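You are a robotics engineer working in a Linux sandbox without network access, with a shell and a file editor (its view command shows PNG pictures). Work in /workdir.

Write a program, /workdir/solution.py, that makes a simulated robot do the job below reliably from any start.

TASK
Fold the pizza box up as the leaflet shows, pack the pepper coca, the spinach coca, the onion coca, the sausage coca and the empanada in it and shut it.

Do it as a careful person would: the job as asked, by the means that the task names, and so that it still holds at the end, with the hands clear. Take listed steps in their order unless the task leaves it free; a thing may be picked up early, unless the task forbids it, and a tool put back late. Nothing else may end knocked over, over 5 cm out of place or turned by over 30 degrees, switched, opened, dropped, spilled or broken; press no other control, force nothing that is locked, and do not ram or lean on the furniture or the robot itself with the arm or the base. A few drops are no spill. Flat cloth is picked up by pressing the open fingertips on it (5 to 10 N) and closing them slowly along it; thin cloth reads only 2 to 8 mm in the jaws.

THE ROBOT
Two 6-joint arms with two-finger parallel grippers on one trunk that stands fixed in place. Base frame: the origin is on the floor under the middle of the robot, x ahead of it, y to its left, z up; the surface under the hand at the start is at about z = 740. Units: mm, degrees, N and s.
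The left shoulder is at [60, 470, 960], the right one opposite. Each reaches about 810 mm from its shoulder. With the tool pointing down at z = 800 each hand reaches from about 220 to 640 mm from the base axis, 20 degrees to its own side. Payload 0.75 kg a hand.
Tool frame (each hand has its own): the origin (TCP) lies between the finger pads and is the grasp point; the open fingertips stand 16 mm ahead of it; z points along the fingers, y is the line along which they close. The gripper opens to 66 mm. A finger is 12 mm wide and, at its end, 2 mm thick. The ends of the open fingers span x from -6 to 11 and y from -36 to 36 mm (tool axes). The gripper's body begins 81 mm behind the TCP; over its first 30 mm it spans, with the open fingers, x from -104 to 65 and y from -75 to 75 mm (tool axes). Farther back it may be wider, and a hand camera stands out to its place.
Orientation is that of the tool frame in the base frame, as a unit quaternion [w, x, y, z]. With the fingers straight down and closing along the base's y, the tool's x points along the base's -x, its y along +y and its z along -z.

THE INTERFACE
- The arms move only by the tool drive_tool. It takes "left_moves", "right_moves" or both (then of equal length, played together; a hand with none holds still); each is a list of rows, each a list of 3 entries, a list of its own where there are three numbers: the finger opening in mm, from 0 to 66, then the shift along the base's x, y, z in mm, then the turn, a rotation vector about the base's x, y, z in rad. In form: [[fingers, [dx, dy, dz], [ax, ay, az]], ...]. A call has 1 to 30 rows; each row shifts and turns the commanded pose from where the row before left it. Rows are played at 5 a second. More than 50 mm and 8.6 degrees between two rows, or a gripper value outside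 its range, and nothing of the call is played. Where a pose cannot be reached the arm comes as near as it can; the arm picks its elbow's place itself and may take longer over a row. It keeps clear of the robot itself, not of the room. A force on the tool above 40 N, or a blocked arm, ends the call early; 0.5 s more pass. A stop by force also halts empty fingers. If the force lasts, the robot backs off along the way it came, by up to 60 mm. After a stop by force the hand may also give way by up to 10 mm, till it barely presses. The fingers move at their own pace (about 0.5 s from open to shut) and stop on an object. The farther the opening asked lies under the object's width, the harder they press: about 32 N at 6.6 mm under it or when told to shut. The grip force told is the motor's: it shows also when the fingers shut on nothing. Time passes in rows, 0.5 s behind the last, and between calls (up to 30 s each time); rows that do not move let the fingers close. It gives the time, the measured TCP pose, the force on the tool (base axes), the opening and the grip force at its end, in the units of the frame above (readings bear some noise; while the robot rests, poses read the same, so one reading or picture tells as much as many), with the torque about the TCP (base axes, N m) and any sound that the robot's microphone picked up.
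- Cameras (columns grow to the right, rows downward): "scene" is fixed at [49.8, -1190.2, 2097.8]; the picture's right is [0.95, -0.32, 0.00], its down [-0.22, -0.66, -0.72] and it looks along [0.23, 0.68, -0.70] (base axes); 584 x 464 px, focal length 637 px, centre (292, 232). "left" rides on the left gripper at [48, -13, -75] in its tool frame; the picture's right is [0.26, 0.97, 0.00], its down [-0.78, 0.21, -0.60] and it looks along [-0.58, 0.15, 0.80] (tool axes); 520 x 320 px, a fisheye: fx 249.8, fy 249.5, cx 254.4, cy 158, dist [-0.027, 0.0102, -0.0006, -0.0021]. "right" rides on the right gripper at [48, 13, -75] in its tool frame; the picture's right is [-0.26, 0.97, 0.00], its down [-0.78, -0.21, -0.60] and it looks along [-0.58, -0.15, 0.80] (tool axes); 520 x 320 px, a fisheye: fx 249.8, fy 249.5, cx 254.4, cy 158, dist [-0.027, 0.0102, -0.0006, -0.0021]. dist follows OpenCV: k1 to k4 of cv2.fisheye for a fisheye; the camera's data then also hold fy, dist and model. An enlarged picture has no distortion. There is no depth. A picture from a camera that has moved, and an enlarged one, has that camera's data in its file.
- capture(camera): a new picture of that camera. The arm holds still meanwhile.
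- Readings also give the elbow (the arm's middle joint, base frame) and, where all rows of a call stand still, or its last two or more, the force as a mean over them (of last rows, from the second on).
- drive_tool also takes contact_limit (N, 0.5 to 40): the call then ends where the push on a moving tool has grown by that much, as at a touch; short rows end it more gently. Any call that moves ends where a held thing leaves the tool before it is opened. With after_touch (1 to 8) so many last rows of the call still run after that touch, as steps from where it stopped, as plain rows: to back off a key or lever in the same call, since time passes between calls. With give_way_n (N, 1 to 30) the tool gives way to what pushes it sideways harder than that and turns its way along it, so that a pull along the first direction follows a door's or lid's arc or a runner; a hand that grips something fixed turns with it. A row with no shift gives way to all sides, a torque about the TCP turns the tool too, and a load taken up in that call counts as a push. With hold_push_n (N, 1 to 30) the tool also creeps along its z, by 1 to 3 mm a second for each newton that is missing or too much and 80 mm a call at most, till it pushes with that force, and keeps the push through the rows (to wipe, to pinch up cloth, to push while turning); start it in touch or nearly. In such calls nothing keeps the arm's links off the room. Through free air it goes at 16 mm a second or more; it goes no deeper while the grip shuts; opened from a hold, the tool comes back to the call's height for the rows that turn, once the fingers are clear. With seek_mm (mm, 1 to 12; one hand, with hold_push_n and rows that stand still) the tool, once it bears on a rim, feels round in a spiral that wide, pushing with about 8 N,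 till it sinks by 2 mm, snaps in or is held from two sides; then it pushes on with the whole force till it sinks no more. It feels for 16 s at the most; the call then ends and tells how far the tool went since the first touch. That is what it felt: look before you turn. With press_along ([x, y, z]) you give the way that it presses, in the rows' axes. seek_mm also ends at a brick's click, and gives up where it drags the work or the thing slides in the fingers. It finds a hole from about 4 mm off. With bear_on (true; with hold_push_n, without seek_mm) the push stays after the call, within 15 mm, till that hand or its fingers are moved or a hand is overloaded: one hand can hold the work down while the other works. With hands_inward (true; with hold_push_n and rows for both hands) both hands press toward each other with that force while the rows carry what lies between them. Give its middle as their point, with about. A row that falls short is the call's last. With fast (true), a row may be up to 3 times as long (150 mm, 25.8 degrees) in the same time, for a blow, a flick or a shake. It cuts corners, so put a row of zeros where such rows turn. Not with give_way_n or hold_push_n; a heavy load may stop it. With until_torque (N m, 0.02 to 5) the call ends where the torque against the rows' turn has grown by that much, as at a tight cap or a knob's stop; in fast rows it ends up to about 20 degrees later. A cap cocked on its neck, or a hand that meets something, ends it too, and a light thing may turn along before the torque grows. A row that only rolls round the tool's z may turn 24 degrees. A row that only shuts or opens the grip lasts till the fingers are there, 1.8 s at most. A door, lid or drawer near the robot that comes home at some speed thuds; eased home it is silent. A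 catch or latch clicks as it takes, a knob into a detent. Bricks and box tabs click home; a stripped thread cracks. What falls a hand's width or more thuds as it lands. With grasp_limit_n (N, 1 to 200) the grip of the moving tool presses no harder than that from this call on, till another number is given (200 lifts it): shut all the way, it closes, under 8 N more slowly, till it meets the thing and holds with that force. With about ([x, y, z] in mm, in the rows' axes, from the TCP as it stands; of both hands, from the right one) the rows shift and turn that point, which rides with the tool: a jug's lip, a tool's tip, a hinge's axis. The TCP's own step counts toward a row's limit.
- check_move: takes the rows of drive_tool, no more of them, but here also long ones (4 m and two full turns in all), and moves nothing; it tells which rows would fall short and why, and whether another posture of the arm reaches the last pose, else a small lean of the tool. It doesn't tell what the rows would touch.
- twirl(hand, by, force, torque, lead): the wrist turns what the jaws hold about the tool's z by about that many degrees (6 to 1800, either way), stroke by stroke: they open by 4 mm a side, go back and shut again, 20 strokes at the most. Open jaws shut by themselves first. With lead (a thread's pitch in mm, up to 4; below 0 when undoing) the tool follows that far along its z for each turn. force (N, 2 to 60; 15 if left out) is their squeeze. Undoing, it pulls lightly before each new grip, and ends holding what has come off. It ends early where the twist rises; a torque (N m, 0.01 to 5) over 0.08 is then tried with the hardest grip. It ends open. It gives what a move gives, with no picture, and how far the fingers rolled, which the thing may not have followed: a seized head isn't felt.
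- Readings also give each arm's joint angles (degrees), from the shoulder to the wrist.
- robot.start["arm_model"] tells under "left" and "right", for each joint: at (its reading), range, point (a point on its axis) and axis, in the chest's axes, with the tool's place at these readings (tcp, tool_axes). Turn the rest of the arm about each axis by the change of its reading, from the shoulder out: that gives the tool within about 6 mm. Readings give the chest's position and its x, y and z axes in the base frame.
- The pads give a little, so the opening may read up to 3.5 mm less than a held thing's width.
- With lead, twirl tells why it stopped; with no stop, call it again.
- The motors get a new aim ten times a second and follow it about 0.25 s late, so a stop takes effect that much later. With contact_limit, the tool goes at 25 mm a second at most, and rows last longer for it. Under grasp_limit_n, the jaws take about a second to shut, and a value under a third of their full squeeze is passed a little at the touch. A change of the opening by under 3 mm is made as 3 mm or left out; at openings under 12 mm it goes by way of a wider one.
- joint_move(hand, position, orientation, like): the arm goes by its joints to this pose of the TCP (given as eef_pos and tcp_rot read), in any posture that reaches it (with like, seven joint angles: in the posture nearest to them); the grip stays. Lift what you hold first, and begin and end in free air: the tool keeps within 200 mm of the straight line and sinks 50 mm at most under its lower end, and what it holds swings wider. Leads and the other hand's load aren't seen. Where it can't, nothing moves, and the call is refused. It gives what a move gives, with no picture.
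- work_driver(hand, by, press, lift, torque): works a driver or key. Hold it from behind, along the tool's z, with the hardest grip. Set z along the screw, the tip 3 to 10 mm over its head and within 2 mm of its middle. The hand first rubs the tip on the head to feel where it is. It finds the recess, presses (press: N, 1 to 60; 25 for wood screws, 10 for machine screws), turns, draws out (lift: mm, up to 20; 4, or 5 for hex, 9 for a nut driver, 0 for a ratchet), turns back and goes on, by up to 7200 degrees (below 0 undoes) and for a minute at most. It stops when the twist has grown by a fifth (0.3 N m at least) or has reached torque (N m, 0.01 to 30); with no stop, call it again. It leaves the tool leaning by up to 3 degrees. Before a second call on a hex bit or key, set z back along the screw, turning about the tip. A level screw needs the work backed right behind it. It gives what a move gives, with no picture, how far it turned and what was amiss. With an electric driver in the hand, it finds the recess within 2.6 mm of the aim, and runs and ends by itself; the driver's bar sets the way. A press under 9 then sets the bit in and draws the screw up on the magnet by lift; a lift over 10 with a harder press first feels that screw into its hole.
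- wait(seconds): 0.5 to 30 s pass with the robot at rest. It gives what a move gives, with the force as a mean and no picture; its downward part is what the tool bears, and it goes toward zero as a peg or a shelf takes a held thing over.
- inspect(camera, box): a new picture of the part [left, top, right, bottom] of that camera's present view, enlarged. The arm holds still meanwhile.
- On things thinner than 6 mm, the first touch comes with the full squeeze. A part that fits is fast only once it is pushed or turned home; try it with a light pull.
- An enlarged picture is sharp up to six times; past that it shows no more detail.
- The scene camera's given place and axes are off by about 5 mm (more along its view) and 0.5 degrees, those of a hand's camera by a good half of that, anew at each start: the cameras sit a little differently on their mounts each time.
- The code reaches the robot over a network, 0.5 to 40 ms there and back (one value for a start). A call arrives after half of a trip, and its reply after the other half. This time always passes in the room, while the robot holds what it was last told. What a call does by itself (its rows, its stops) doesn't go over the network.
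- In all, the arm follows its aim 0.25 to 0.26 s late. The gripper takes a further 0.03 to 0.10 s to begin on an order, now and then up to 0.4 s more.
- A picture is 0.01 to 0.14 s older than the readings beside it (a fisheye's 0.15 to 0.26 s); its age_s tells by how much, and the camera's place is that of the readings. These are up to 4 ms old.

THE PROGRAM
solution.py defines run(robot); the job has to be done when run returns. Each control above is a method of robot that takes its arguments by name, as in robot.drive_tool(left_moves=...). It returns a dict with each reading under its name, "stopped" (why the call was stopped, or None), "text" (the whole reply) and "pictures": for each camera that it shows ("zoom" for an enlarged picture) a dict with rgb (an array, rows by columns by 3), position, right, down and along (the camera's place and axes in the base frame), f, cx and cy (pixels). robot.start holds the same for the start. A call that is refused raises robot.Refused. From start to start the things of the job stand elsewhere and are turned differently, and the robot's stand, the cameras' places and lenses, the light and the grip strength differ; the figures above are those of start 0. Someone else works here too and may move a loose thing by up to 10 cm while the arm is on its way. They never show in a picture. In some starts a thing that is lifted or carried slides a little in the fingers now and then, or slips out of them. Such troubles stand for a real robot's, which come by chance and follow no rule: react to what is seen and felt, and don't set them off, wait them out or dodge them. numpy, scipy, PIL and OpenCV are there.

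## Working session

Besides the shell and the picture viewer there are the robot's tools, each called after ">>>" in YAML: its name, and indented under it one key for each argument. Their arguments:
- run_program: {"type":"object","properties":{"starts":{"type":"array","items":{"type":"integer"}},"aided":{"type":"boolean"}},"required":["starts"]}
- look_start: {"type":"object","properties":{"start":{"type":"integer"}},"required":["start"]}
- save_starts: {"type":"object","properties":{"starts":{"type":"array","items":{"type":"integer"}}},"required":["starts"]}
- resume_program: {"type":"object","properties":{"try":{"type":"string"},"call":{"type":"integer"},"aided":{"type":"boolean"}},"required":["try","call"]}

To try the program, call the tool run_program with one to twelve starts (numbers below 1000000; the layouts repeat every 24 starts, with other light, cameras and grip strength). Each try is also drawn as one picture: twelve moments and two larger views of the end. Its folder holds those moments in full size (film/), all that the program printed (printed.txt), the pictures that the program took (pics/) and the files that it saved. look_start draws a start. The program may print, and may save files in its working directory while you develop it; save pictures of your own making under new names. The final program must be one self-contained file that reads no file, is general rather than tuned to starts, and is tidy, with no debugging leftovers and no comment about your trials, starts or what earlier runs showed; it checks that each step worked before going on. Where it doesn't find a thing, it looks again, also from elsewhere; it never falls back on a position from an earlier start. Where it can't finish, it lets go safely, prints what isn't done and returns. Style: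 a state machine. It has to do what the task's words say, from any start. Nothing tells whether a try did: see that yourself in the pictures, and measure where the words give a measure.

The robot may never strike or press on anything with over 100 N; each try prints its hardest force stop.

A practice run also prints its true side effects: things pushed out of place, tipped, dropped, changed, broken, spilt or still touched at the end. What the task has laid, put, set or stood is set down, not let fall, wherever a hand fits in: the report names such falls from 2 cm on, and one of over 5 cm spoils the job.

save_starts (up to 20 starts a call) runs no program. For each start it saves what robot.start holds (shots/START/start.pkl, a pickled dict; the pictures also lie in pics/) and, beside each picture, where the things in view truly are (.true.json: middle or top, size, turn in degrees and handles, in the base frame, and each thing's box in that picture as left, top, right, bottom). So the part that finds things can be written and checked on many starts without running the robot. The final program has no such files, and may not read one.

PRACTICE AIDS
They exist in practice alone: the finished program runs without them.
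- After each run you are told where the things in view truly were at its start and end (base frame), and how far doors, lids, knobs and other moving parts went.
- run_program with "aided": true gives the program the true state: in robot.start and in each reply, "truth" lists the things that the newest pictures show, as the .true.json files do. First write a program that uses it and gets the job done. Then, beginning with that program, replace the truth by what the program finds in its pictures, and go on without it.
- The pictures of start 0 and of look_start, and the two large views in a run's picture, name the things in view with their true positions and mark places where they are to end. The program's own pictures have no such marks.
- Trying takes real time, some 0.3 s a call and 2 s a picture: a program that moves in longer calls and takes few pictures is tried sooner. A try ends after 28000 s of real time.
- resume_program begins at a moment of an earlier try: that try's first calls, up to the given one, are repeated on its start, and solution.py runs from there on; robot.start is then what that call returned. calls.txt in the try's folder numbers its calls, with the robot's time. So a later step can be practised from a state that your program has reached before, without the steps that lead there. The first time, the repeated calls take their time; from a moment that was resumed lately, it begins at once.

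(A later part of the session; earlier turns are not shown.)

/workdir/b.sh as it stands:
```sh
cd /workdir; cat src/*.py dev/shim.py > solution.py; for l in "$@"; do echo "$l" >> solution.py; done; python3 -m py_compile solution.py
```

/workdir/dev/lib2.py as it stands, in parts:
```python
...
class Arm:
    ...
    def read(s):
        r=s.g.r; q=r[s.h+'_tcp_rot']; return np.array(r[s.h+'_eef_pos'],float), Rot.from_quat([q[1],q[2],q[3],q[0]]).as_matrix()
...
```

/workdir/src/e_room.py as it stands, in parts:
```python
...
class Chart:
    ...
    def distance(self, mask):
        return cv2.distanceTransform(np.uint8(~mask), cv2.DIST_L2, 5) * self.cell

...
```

```bash
cd /workdir && python3 - <<'E'
s=open('src/e_room.py').read()
s=s.replace("return cv2.distanceTransform(np.uint8(~mask), cv2.DIST_L2, 5) * self.cell","return np.minimum(cv2.distanceTransform(np.uint8(~mask), cv2.DIST_L2, 5), 1e3) * self.cell")
open('src/e_room.py','w').write(s)
E
sh b.sh; time (seq 0 23 | OMP_NUM_THREADS=1 xargs -P2 -n1 python3 dev/fake.py 2>&1 | cut -c1-250 | sort -n)
```

```text
  File "<string>", line 1249, in drag
  File "<string>", line 1497, in attempt
  File "<string>", line 1497, in attempt
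  File "<string>", line 1497, in attempt
  File "<string>", line 1497, in attempt
  File "<string>", line 1497, in attempt
  File "<string>", line 1497, in attempt
  File "<string>", line 1497, in attempt
  File "<string>", line 1497, in attempt
  File "<string>", line 1497, in attempt
  File "<string>", line 1497, in attempt
  File "<string>", line 1497, in attempt
  File "<string>", line 1497, in attempt
  File "<string>", line 1497, in attempt
  File "<string>", line 1497, in attempt
  File "<string>", line 1497, in attempt
  File "<string>", line 1497, in attempt
  File "<string>", line 1497, in attempt
  File "<string>", line 1580, in make_room_for
  File "<string>", line 1618, in fold_ear
  File "<string>", line 1618, in fold_ear
  File "<string>", line 1618, in fold_ear
  File "<string>", line 1618, in fold_ear
  File "<string>", line 1618, in fold_ear
  File "<string>", line 1618, in fold_ear
  File "<string>", line 1618, in fold_ear
  File "<string>", line 1618, in fold_ear
  File "<string>", line 1618, in fold_ear
  File "<string>", line 1618, in fold_ear
  File "<string>", line 1618, in fold_ear
  File "<string>", line 1618, in fold_ear
  File "<string>", line 1618, in fold_ear
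  File "<string>", line 1618, in fold_ear
  File "<string>", line 1618, in fold_ear
  File "<string>", line 1618, in fold_ear
  File "<string>", line 1618, in fold_ear
0 survey(442,134,179) fold_side(404,122,180) line 1491, in step
Stuck: folding the left back ear did not work in 6 tries 125 end real 5s cpu 5s sim 203s
Stuck: folding the right back ear did not work in 6 tries 102 end real 4s cpu 4s sim 153s
Stuck: folding the right back ear did not work in 6 tries 107 end real 4s cpu 4s sim 168s
Stuck: folding the right back ear did not work in 6 tries 107 end real 4s cpu 4s sim 169s
Stuck: folding the right back ear did not work in 6 tries 109 end real 4s cpu 4s sim 174s
Stuck: folding the right back ear did not work in 6 tries 109 end real 5s cpu 5s sim 171s
Stuck: folding the right back ear did not work in 6 tries 110 end real 4s cpu 4s sim 170s
Stuck: folding the right back ear did not work in 6 tries 110 end real 4s cpu 4s sim 173s
Stuck: folding the right back ear did not work in 6 tries 110 end real 4s cpu 5s sim 170s
Stuck: folding the right back ear did not work in 6 tries 110 end real 5s cpu 5s sim 173s
Stuck: folding the right back ear did not work in 6 tries 110 end real 5s cpu 6s sim 169s
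Stuck: folding the right back ear did not work in 6 tries 110 end real 6s cpu 6s sim 172s
Stuck: folding the right back ear did not work in 6 tries 111 end real 4s cpu 5s sim 170s
Stuck: folding the right back ear did not work in 6 tries 122 end real 4s cpu 4s sim 199s
Stuck: folding the right back ear did not work in 6 tries 99 end real 3s cpu 3s sim 151s
Stuck: folding the right back ear did not work in 6 tries 99 end real 3s cpu 4s sim 148s
Stuck: folding the right front ear did not work in 6 tries 83 end real 4s cpu 4s sim 121s
Stuck: the box cannot be reached with both hands 71 end real 3s cpu 3s sim 111s
1 survey(440,31,163) fold_side(380,42,162) line 1491, in step
2 survey(450,30,180) fold_side(380,42,162) line 1491, in step
3 survey(367,-36,176) fold_side(380,-38,192) ine 1491, in step
4 survey(410,-22,173) fold_ear(364,-6,180) 121 end real 4s cpu 4s sim 205s
5 survey(399,76,179) line 1491, in step
6 survey(412,163,148) fold_side(396,122,150) line 1491, in step
7 survey(412,125,153) fold_side(396,122,150) line 1491, in step
8 survey(334,-25,140) ", line 1617, in fold_ear
9 survey(377,83,153) fold_ear(372,170,168) line 1491, in step
10 survey(420,111,172) line 1491, in step
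11 survey(391,106,-160) fold_ear(356,170,-174) line 1491, in step
12 survey(473,5,-166) fold_side(396,-22,-186) fold_ear(348,-22,-180) 131 end real 4s cpu 4s sim 233s
13 survey(423,181,160) fold_side(396,122,150) line 1491, in step
14 survey(464,-64,12) fold_side(380,-38,18) line 1491, in step
15 survey(403,53,164) line 1491, in step
16 survey(369,55,-162) fold_ear(348,26,-180) 126 end real 5s cpu 5s sim 209s
17 survey(361,121,-178) fold_side(380,42,-198) line 1491, in step
18 survey(440,131,161) fold_side(412,106,150) line 1491, in step
19 survey(446,-45,168) fold_ear(364,-6,180) 120 end real 4s cpu 4s sim 204s
20 survey(333,103,-165) fold_side(340,154,-210) fold_ear(388,170,-204) line 1491, in step
21 survey(376,18,171) 114 end real 4s cpu 4s sim 186s
22 survey(345,-8,156) fold_ear(348,-6,180) 123 end real 4s cpu 4s sim 216s
23 survey(289,52,-168) fold_side(380,42,-198) line 1491, in step
real	0m55.668s
user	1m43.740s
sys	0m3.785s
```

```bash
cd /workdir && python3 dev/fake.py 0 v 2>&1 | cut -c1-200 | head -50; python3 dev/fake.py 8 v 2>&1 | cut -c1-200 | head -30
```

```text
0 survey>decide 442 134 179 
1 Pry right side left 1.4
13 fold_side>decide 442 134 179 RS=17
13 Pry left side left 0.7
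25 fold_side>decide 442 134 179 LS=17
25 Press right side left 2.3
40 fold_side>decide 442 134 179 RS=92
48 fold_side>decide 404 122 180 
48 Press left side left 1.2
63 fold_side>decide 404 122 180 LS=92
63 Twist right front ear left 2.9
76 fold_ear>decide 404 122 180 RFE=83
76 Twist left front ear left 4.4
89 fold_ear>decide 404 122 180 LFE=83
89 Twist right back ear left 3.1
92 recover>decide 404 122 180 
92 Twist right back ear left 3.1
95 recover>decide 404 122 180 
95 Twist right back ear left 3.1
98 recover>decide 404 122 180 
98 Twist right back ear left 3.1
101 recover>decide 404 122 180 
101 Twist right back ear left 3.1
104 recover>decide 404 122 180 
104 Twist right back ear left 3.1
107 recover>decide 404 122 180 
107 CRASH Traceback (most recent call last):
  File "<string>", line 1704, in run
  File "<string>", line 1486, in run
  File "<string>", line 1688, in _step2
  File "<string>", line 1491, in step
  File "<string>", line 1618, in fold_ear
  File "<string>", line 1497, in attempt
Stuck: folding the right back ear did not work in 6 tries

107 end real 4s cpu 4s sim 168s
0 decide(442,134,179) decide(404,122,180)
0 survey>decide 334 -25 140 
1 Pry right side right 1.3
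13 fold_side>decide 334 -25 140 RS=17
13 Pry left side right 3.3
25 fold_side>decide 334 -25 140 LS=17
26 Press right side left 1.3
41 fold_side>decide 334 -25 140 RS=92
42 Press left side right 4.1
57 fold_side>decide 334 -25 140 LS=92
58 Twist right front ear left 4.5
71 fold_ear>decide 334 -25 140 RFE=83
71 CRASH Traceback (most recent call last):
  File "<string>", line 1704, in run
  File "<string>", line 1486, in run
  File "<string>", line 1688, in _step2
  File "<string>", line 1491, in step
  File "<string>", line 1617, in fold_ear
  File "<string>", line 1580, in make_room_for
  File "<string>", line 1249, in drag
Stuck: the box cannot be reached with both hands

71 end real 3s cpu 3s sim 111s
8 decide(334,-25,140)
```

```bash
cd /workdir && ls runs | tr '\n' ' ' | cut -c1-1500; echo; for r in 061 062; do echo "## $r"; cut -c1-200 runs/${r}_*/printed.txt | grep -v '^ *$' | head -40; done
```

```text
003_start1 004_start1 005_start6 006_start21 007_start1 008_start1 009_start1 010_start21 010_start3 011_start3 012_start12 013_start3 014_start3 015_start3 016_start21 016_start3 017_start3 018_start3 019_start0 020_start0 021_start0 022_start0 023_start0 024_start0 025_start21 026_start21 027_start21 028_start21 029_start21 030_start21 031_start21 032_start21 033_start21 034_start0 034_start21 035_start21 036_start21 037_start21 038_start21 039_start21 040_start21 041_start21 042_start21 043_start21 044_start21 045_start21 046_start21 047_start21 048_start21 049_start21 050_start21 051_start21 052_start21 053_start21 054_start21 055_start21 056_start21 057_start21 058_start21 059_start21 060_start21 061_start21 062_start21 063_start21 064_start21 065_start21 066_start21 067_start21 068_start21 069_start21 070_start21 071_start21 072_start21 073_start21 074_start21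 075_start21 076_start21 077_start21 078_start21 079_start21 080_start0 080_start1 080_start14 080_start18 080_start22 080_start8 

## 061
roll (np.float64(2.3626899766654796), 'sing')
holder (1, 1, -20, np.float64(1.1), 68)
311 lifted IW z 766.0 box 363 10 766 -180 10 RFE=83 RS=77 LFE=79
313 under box 365 11 741 -180  RFE=83 FW=4 WT=2 IW=2 RS=90 LFE=79
314 raised box 366 9 741 180  RFE=89 FW=75 WT=7 IW=6 RS=91 LFE=88 LS=85
315 back box 366 9 741 180  RFE=87 FW=34 RS=91 LFE=79
317 [ 0.9 -0.2  3.8] w59 G0 F[-4.   4.7  1.6] box 366 9 742 180  RFE=90 FW=87 WT=5 IW=4 RS=92 LFE=89 LS=84
318 [ 0.2 -2.8  4.7] w60 G0 F[-3.9  5.5  4.6] box 366 9 741 180  RFE=91 FW=91 WT=27 IW=13 RS=91 LFE=92 LS=84
319 [ 0.4 -3.5  5.9] w51 G0 F[-2.7  5.5  5.3] box 366 9 741 180  RFE=91 FW=91 WT=61 IW=13 RS=91 LFE=95 LS=85
320 [ 2.6 -0.9  5.6] w48 G0 F[-4.   3.6  4.4] box 366 8 741 180  RFE=90 FW=90 WT=94 IW=11 RS=91 LFE=90 LS=90
321 [3.2 0.9 3.8] w41 G1 F[-2.4  4.6  6.7] box 366 8 741 180  RFE=90 FW=90 WT=99 IW=28 RS=91 LFE=90 LS=90
322 [6.1 0.8 6.3] w29 G5 F[0.  0.  3.6] box 366 9 741 180  RFE=90 FW=90 WT=98 IW=55 RS=92 LFE=90 LS=90
323 [7.1 7.1 0.7] w23 G21 F[  2.8 -10.1  -2.3] box 365 9 741 -180  RFE=90 FW=89 WT=95 IW=66 RS=92 LFE=90 LS=90
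324 shut w23.0 box 365 10 741 -180  RFE=90 FW=89 WT=94 IW=66 RS=92 LFE=90 LS=90
325 open box 365 10 741 -180  RFE=90 FW=89 WT=94 IW=59 RS=92 LFE=90 LS=90
329  box 365 11 741 -180  FW=51 WT=54 IW=33
329 == front box 365 11 741 -180  FW=51 WT=54 IW=33
## 062
roll (np.float64(2.3626899766654796), 'sing')
holder (1, 1, -20, np.float64(1.1), 68)
311 lifted IW z 765.0 box 363 11 766 -180 10 RFE=83 RS=77 LFE=79
313 under box 365 12 741 -180  RFE=83 FW=5 WT=2 IW=2 RS=90 LFE=79
314 raised box 366 9 741 179  RFE=89 FW=75 WT=7 IW=6 RS=91 LFE=88 LS=85
315 back box 366 9 741 179  RFE=87 FW=34 RS=91 LFE=79
317 [ 1.4 -0.9  5.6] w59 G0 F[-4.2  4.8  0.9] box 366 9 742 179  RFE=90 FW=87 WT=5 IW=4 RS=92 LFE=89 LS=84
318 [ 1.6 -2.4  6.8] w59 G0 F[-4.   7.4  4.4] box 366 9 741 179  RFE=92 FW=91 WT=31 IW=13 RS=91 LFE=92 LS=84
319 [ 1.3 -4.2  7.7] w51 G0 F[-4.   6.3  4.4] box 366 9 741 179  RFE=92 FW=91 WT=64 IW=12 RS=91 LFE=96 LS=86
320 [ 4.1 -1.   7.4] w48 G0 F[-2.   3.4  4.5] box 366 9 741 179  RFE=90 FW=90 WT=96 IW=10 RS=91 LFE=90 LS=90
321 [ 4.3 -0.2  5.5] w40 G1 F[-2.4  4.   6.3] box 366 9 741 179  RFE=90 FW=90 WT=98 IW=30 RS=91 LFE=90 LS=90
322 [ 4.4 -0.6  5. ] w32 G1 F[ 1.  -1.4  4.1] box 366 9 741 179  RFE=90 FW=90 WT=97 IW=55 RS=91 LFE=90 LS=90
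323 [6.  0.2 6. ] w26 G10 F[ 1.4 -5.  10.2] box 366 9 741 180  RFE=90 FW=89 WT=97 IW=63 RS=91 LFE=90 LS=90
324 sq [ 6.1 -0.3  4.6] w24.4 F[ 0.5 -2.8 11.3] box 366 9 741 180  RFE=90 FW=89 WT=92 IW=70 RS=91 LFE=90 LS=90
325 sq [ 5.8 -1.3  4.6] w20.0 F[-0.3 -0.8  0.6] box 366 9 741 179  RFE=90 FW=89 WT=82 IW=85 RS=92 LFE=90 LS=90
326 sq [ 3.5 -3.8  4.9] w8.5 F[-4.5 -6.1 -0.6] box 367 8 741 179  RFE=90 FW=90 WT=71 IW=109 RS=91 LFE=90 LS=90
328 open box 367 8 741 179  RFE=90 FW=90 WT=78 IW=101 RS=91 LFE=90 LS=90
332  box 366 10 741 180  RFE=90 FW=90 WT=79
332 == front box 366 10 741 180  RFE=90 FW=90 WT=79
```

```bash
cd /workdir && for r in 075 076 079; do echo "## $r"; cut -c1-190 runs/${r}_*/printed.txt | grep -v '^ *$' | head -42; done
```

```text
## 075
pick 3 2.3 sing
raise (np.float64(4.088389704670747), 'elbow')
661 [0.4 1.7 7.3] [-5.5 -6.2 -4.4] box 372 89 741 -179  BW=26 L=3 LLW=99 RS=92 LS=90
663 [-1.9  2.9  8.1] [-9.5 -9.9 -2.3] box 372 89 741 -179  BW=44 L=4 LLW=94 RS=92 LS=90
669 == raised box 372 89 741 -179  RLW=96 LF=96
pick 0 2.6 sing
pick 0 1.2 roll5
677 [-1.1  0.3  3.7] [-5.1 -4.9  1.4] box 373 89 744 -179 2 BW=85 L=9 RLW=96 LLW=99 LF=96
679 [-5.1  3.9  5.8] [-3.9 -6.6  2.3] box 373 89 745 -179 3 BW=90 L=29 RLW=96 LLW=99 LF=96
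681 [-4.8  5.5 10.1] [-4.3 -7.1  2. ] box 373 89 745 -179 2 BW=90 L=56 RLW=96 LLW=99 LF=96
683 [-2.3  3.5 10.3] [-3.8 -5.9  3.6] box 373 90 742 -179  BW=90 L=78 RLW=96 LLW=99 LF=96
685 [ 2.3  1.1 10.2] [-3.7 -4.9  3.8] box 373 90 741 -179  BW=90 L=88 RLW=96 LLW=99 LF=96
687 [-0.1 -0.1  5.9] [-4.9 -3.6  5.8] box 373 90 741 -179  BW=90 L=92 RLW=96 LLW=99 LF=96
689 [-0.  -4.4 -3.9] [-2.3 -2.5 11.5] box 373 90 741 -179  BW=90 L=92 RLW=96 LLW=99 LF=96
691 8N box 373 90 741 -179  BW=90 L=92 RLW=96 LLW=99 LF=96
691 == shut box 373 90 741 -179  BW=90 L=92 RLW=96 LLW=99 LF=96
693 H off box 373 90 741 -179  BW=90 L=92 RLW=96 LLW=99 LF=96 LS=90
695 12 up box 373 90 741 -179  BW=90 L=92 RLW=96 LLW=99 LF=96 RS=91
697 42 up box 373 90 741 -179  BW=87 L=80 RLW=96 LLW=99 LF=96 LS=90
700 == free box 373 94 741 -179  L=50 LF=96 RS=91
## 076
pick 0 3.2 roll5
pick 0 1.1 roll5
656 [-1.2 -1.7  6. ] [-4.3 -6.   0.8] box 373 71 742 -179  BW=80 L=23 LF=58
658 [-2.   0.6  7.1] [-4.2 -6.5  2. ] box 373 71 743 -179 1 BW=90 L=34 LF=58
660 [-3.8  2.2  8.7] [-3.8 -5.7  2.9] box 373 71 741 -179  BW=90 L=65 LF=58
660 == down box 373 71 741 -179  BW=90 L=65 LF=58
(np.float64(2.5524416142416184), 'sing')
663 off box 373 73 741 -179  BW=90 L=65 LF=58
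665 on [-1.4  0.2 -1.6] box 372 72 741 -179  BW=90 L=69 LF=59
667 P off box 372 72 741 -179  BW=90 L=69 LF=59
670 backstop [-1.4  1.4 -0.4] box 372 72 741 -179  BW=90 L=69 LF=60
670 == take box 372 72 741 -179  BW=90 L=69 LF=60
673 68 78 [-0.2  3.2 -3.9] [-1.8  0.1 -1.2] box 371 74 741 -178  BW=90 L=67 LF=84
675 70 92 [ 7.3 13.2 -5.1] [ 10.7 -11.8  -2.6] box 368 116 741 -179  BW=52 L=37
677 71 106 [10.3 18.2 -6.4] [ 13.3 -15.7  -3.9] box 368 121 741 -178  BW=52 L=37
679 76 106 [10.3 18.7 -7.3] [ 13.1 -16.   -4.1] box 368 121 741 -178  BW=52 L=37
681 80 103 [ 9.8 17.6 -6.1] [ 13.  -16.1  -4.3] box 368 121 741 -178  BW=51 L=37
683 let go box 368 121 741 -178  BW=48 L=37
686 pressed box 368 122 741 -178  BW=48 L=37
691 free box 367 122 741 -178  LF=59
693 later box 367 122 741 -178  LF=59
695 later box 367 122 741 -178  LF=59
695 == tuck box 367 122 741 -178  LF=59
## 079
(np.float64(4.164265352689678), 'sing')
663 off box 373 73 741 -179  BW=90 L=65 LF=58
665 on [-0.1 -1.8  1.7] box 372 72 741 -179  BW=90 L=69 LF=58
667 P off box 372 72 741 -179  BW=90 L=70 LF=58
670 backstop [-1.4  1.3 -0.1] box 372 72 741 -179  BW=90 L=70 LF=58
670 == take box 372 72 741 -179  BW=90 L=70 LF=58
672 70 66 [-0.6 -1.7  3.5] [-1.5  1.2  0.7] [-0.3 18.7 -1.6] box 372 72 741 -179  BW=90 L=71 LF=59
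673 70 72 [ 0.2 -1.8  4.1] [-1.7  0.7  0.8] [-0.2 18.9 -1.6] box 371 72 741 -179  BW=90 L=71 LF=67
674 71 78 [-0.2  0.3  1.5] [-1.7  0.7  0.8] [-0.5 19.2 -1.2] box 371 72 741 -179  BW=90 L=71 LF=78
675 71 84 [ 0.9 -1.3  2.2] [-2.   0.5  0.6] [-0.3 18.6 -0.8] box 370 73 741 -179  BW=90 L=72 LF=81
676 72 90 [ 1.  -0.7  2.3] [-2.8  0.1  0.1] [ 0.  18.9 -0.6] box 370 73 741 -179  BW=90 L=73 LF=90
677 72 95 [ 2.1 -1.   1.7] [-3.1 -0.  -0.1] [ 0.2 19.1 -0. ] box 369 74 741 -179  BW=90 L=73 LF=95
678 72 100 [2.2 0.2 2. ] [-1.7  0.4  0.8] [ 0.3 18.9  0. ] box 369 74 741 -179  BW=88 L=75 LF=101
679 72 104 [2.4 0.4 1.6] [-1.7  0.4  0.8] [-0.5 18.8  0.1] box 368 74 741 -179  BW=88 L=75 LF=107
680 75 104 [3.2 2.2 1.4] [-1.9  0.2  0.7] [ 0.2 19.2 -0.4] box 368 74 741 -179  BW=88 L=78 LF=111
681 78 104 [3.8 2.8 1.3] [-2.1  0.1  0.7] [-0.2 19.7 -0. ] box 367 75 741 -179  BW=87 L=82 LF=112
682 80 103 [4.4 2.7 1.1] [-2.2 -0.   0.6] [-0.6 19.5 -0.3] box 366 75 741 -179  BW=87 L=84 LF=111
684 let go box 368 75 741 -179  BW=87 L=85 LF=92
687 pressed box 368 75 741 -179  BW=88 L=94 LF=85
692 free box 368 75 741 -179  L=94 LF=85
694 later box 368 75 741 -179  L=94 LF=85
696 later box 368 75 741 -179  L=94 LF=85
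696 == tuck box 368 75 741 -179  L=94 LF=85
```

```bash
cd /workdir && cut -c1-190 runs/063_*/printed.txt | grep -v '^ *$' | head -12; grep -n "def on\b\|def on(" -A6 dev/*.py | head -20; grep -n "def release" -A5 dev/*.py | head; grep -n "def natural" -A3 dev/*.py | head -5; cut -c1-190 runs/064_*/printed.txt | grep -v '^ *$' | head -40
```

```text
SOUND 335 ['heard: click, click']
335 top 10 box 367 9 741 180  FW=90 WT=80 IW=99
336 top 20 [-0.1  2.4 24.4] box 367 9 741 180  FW=90 WT=80 IW=99
337 top 30 [-2.3  4.6 33.5] box 367 9 741 180  FW=90 WT=80 IW=99
338 released box 367 9 741 180  FW=90 WT=81 IW=98
338 == top box 367 9 741 180  FW=90 WT=81 IW=98
343 carried box 361 69 741 180  FW=90 WT=81 IW=99
344 == moved box 361 69 741 180  FW=90 WT=81 IW=98
raise (np.float64(-7.079359013384083), 'roll5')
352 tilted flap z 793.0 box 361 75 761 -180 13 L=-4 FW=90 WT=82 IW=98
353 near box 361 75 762 -180 13 L=-4 FW=90 WT=82 IW=98
354 w2.8 box 360 75 759 -180 11 FW=90 WT=82 LF=18 IW=98
dev/model.py:31:def on(b,A,name,uv,d,flip,w=0,k=0,z=0):
dev/model.py-32-    "the tool's pose that holds a panel by its faces, fingertips at uv, pointing along d (flat blank's axes)"
dev/model.py-33-    R=frame(np.r_[d,0.] if len(d)==2 else d,Z*flip); return mul(b,mul(panel(A,name),(tipto([*uv,z],R,k*flip*w/2),R)))
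dev/model.py-34-def hand_cloud(h,T,w): return np.r_[fingers(w),BODY[h]]@T[1].T+T[0]
dev/lib1.py:137:def release(g,h,up=80):
dev/lib1.py-138-    a=g.a[h]; g.mv(h,(None,None,None,[0,0,0]),(a.des[0]+Z*up,),free=True)
dev/lib1.py-139-
dev/lib1.py-140-def chisel(d,a,D405):
dev/lib1.py-141-    R=frame(lean(d,a),d)
dev/lib1.py-142-    if R[:,0]@D405>0: R=frame(lean(d,a),-np.asarray(d))
--
dev/lib2.py:300:def release(g,h,up=80):
dev/lib2.py-301-    a=g.a[h]; g.mv(h,(None,None,None,[0,0,0]),(a.aim()[0]+Z*up,),free=True)
dev/lib2.py-302-def chisel(d,a,D405):
dev/lib0.py:96:def natural(h,P,a):
dev/lib0.py-97-    d=outward(h,P); return frame(lean(d,a),np.cross(Z,d))
dev/lib0.py-98-def press(g,h,P,R,y=0,depth=6,w=None):
dev/lib0.py-99-    w=g.w[h] if w is None else w
--
349 carried box 381 71 741 179  
351 == moved2 box 381 71 741 179  
left lid wing right [-97. 210.] 6 1.2 sing
!! 364 right row 1 (right hand): the force on the tool passed its limit 
d20 | 4 60 13 32 | 9 59 21 31 | 13 59 20 32 | 16 59 20 31 | 19 55 17 26
375 d20 | 0 50 0 32 | 3 40 0 33 r3 386 72 179
391 d20 | 8 60 13 31 | 12 59 21 33 | 17 59 21 30 | 20 58 20 31 | 22 53 11 24 | 22 46 9 29 | 27 41 14 28 | 34 39 18 27 r12 387 74 174
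(left tool)
403 d21 |72 53 42 7 28 r23 390 79 171
415 d23 |125 25 12 0 27 r25 394 81 171
427 d24 |125 115 12 0 27 r61 402 81 168
440 d41 |169 172 12 0 30 r99 416 76 169
442 == wing1 box 416 76 742 169  LLW=99
right lid wing right [ 97. 210.] 6 0.6 platform
460 d20 | 3 55 11 26 | 8 52 13 25 | 11 52 21 31 | 14 52 20 32 | 18 52 20 31 | 21 48 17 29 | 24 43 13 31 | 31 40 18 31 r11 418 81 173
471 d21 |71 49 40 0 35 r24 422 74 177
!! 475 right row 3 (right hand): the force on the tool passed its limit 
d24
!! 482 right row 4 (right hand): the force on the tool passed its limit 
d24
!! 490 right row 5 (right hand): the force on the tool passed its limit 
d23
504 d37 |167 167 14 13 25 r97 429 86 -178
506 == wing2 box 429 86 742 -178  RLW=97
lid flap right [  0.  315.6] 6 2.0 shoulder
525 d20 | 3 58 11 26 | 7 58 21 28 | 11 57 21 31 | 13 57 20 34 | 17 57 19 30 | 21 55 17 28 | 24 51 13 32 | 29 44 10 28 | 35 39 14 27 r10 425 100 179
(left tool)
537 d21 |70 58 44 11 34 r27 424 115 178
548 d24 |111 50 38 22 26 r21 419 137 178
560 d23 |111 28 20 0 29 r27 411 150 179
571 d24 |111 51 38 18 29 r23 410 165 180
!! 577 right row 4 (right hand): the force on the tool passed its limit 
d23
589 d28 |110 116 28 0 29 r65 414 173 180
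591 == flap box 414 173 742 180  LF=65
592 == pic box 414 173 742 180  LF=65
```

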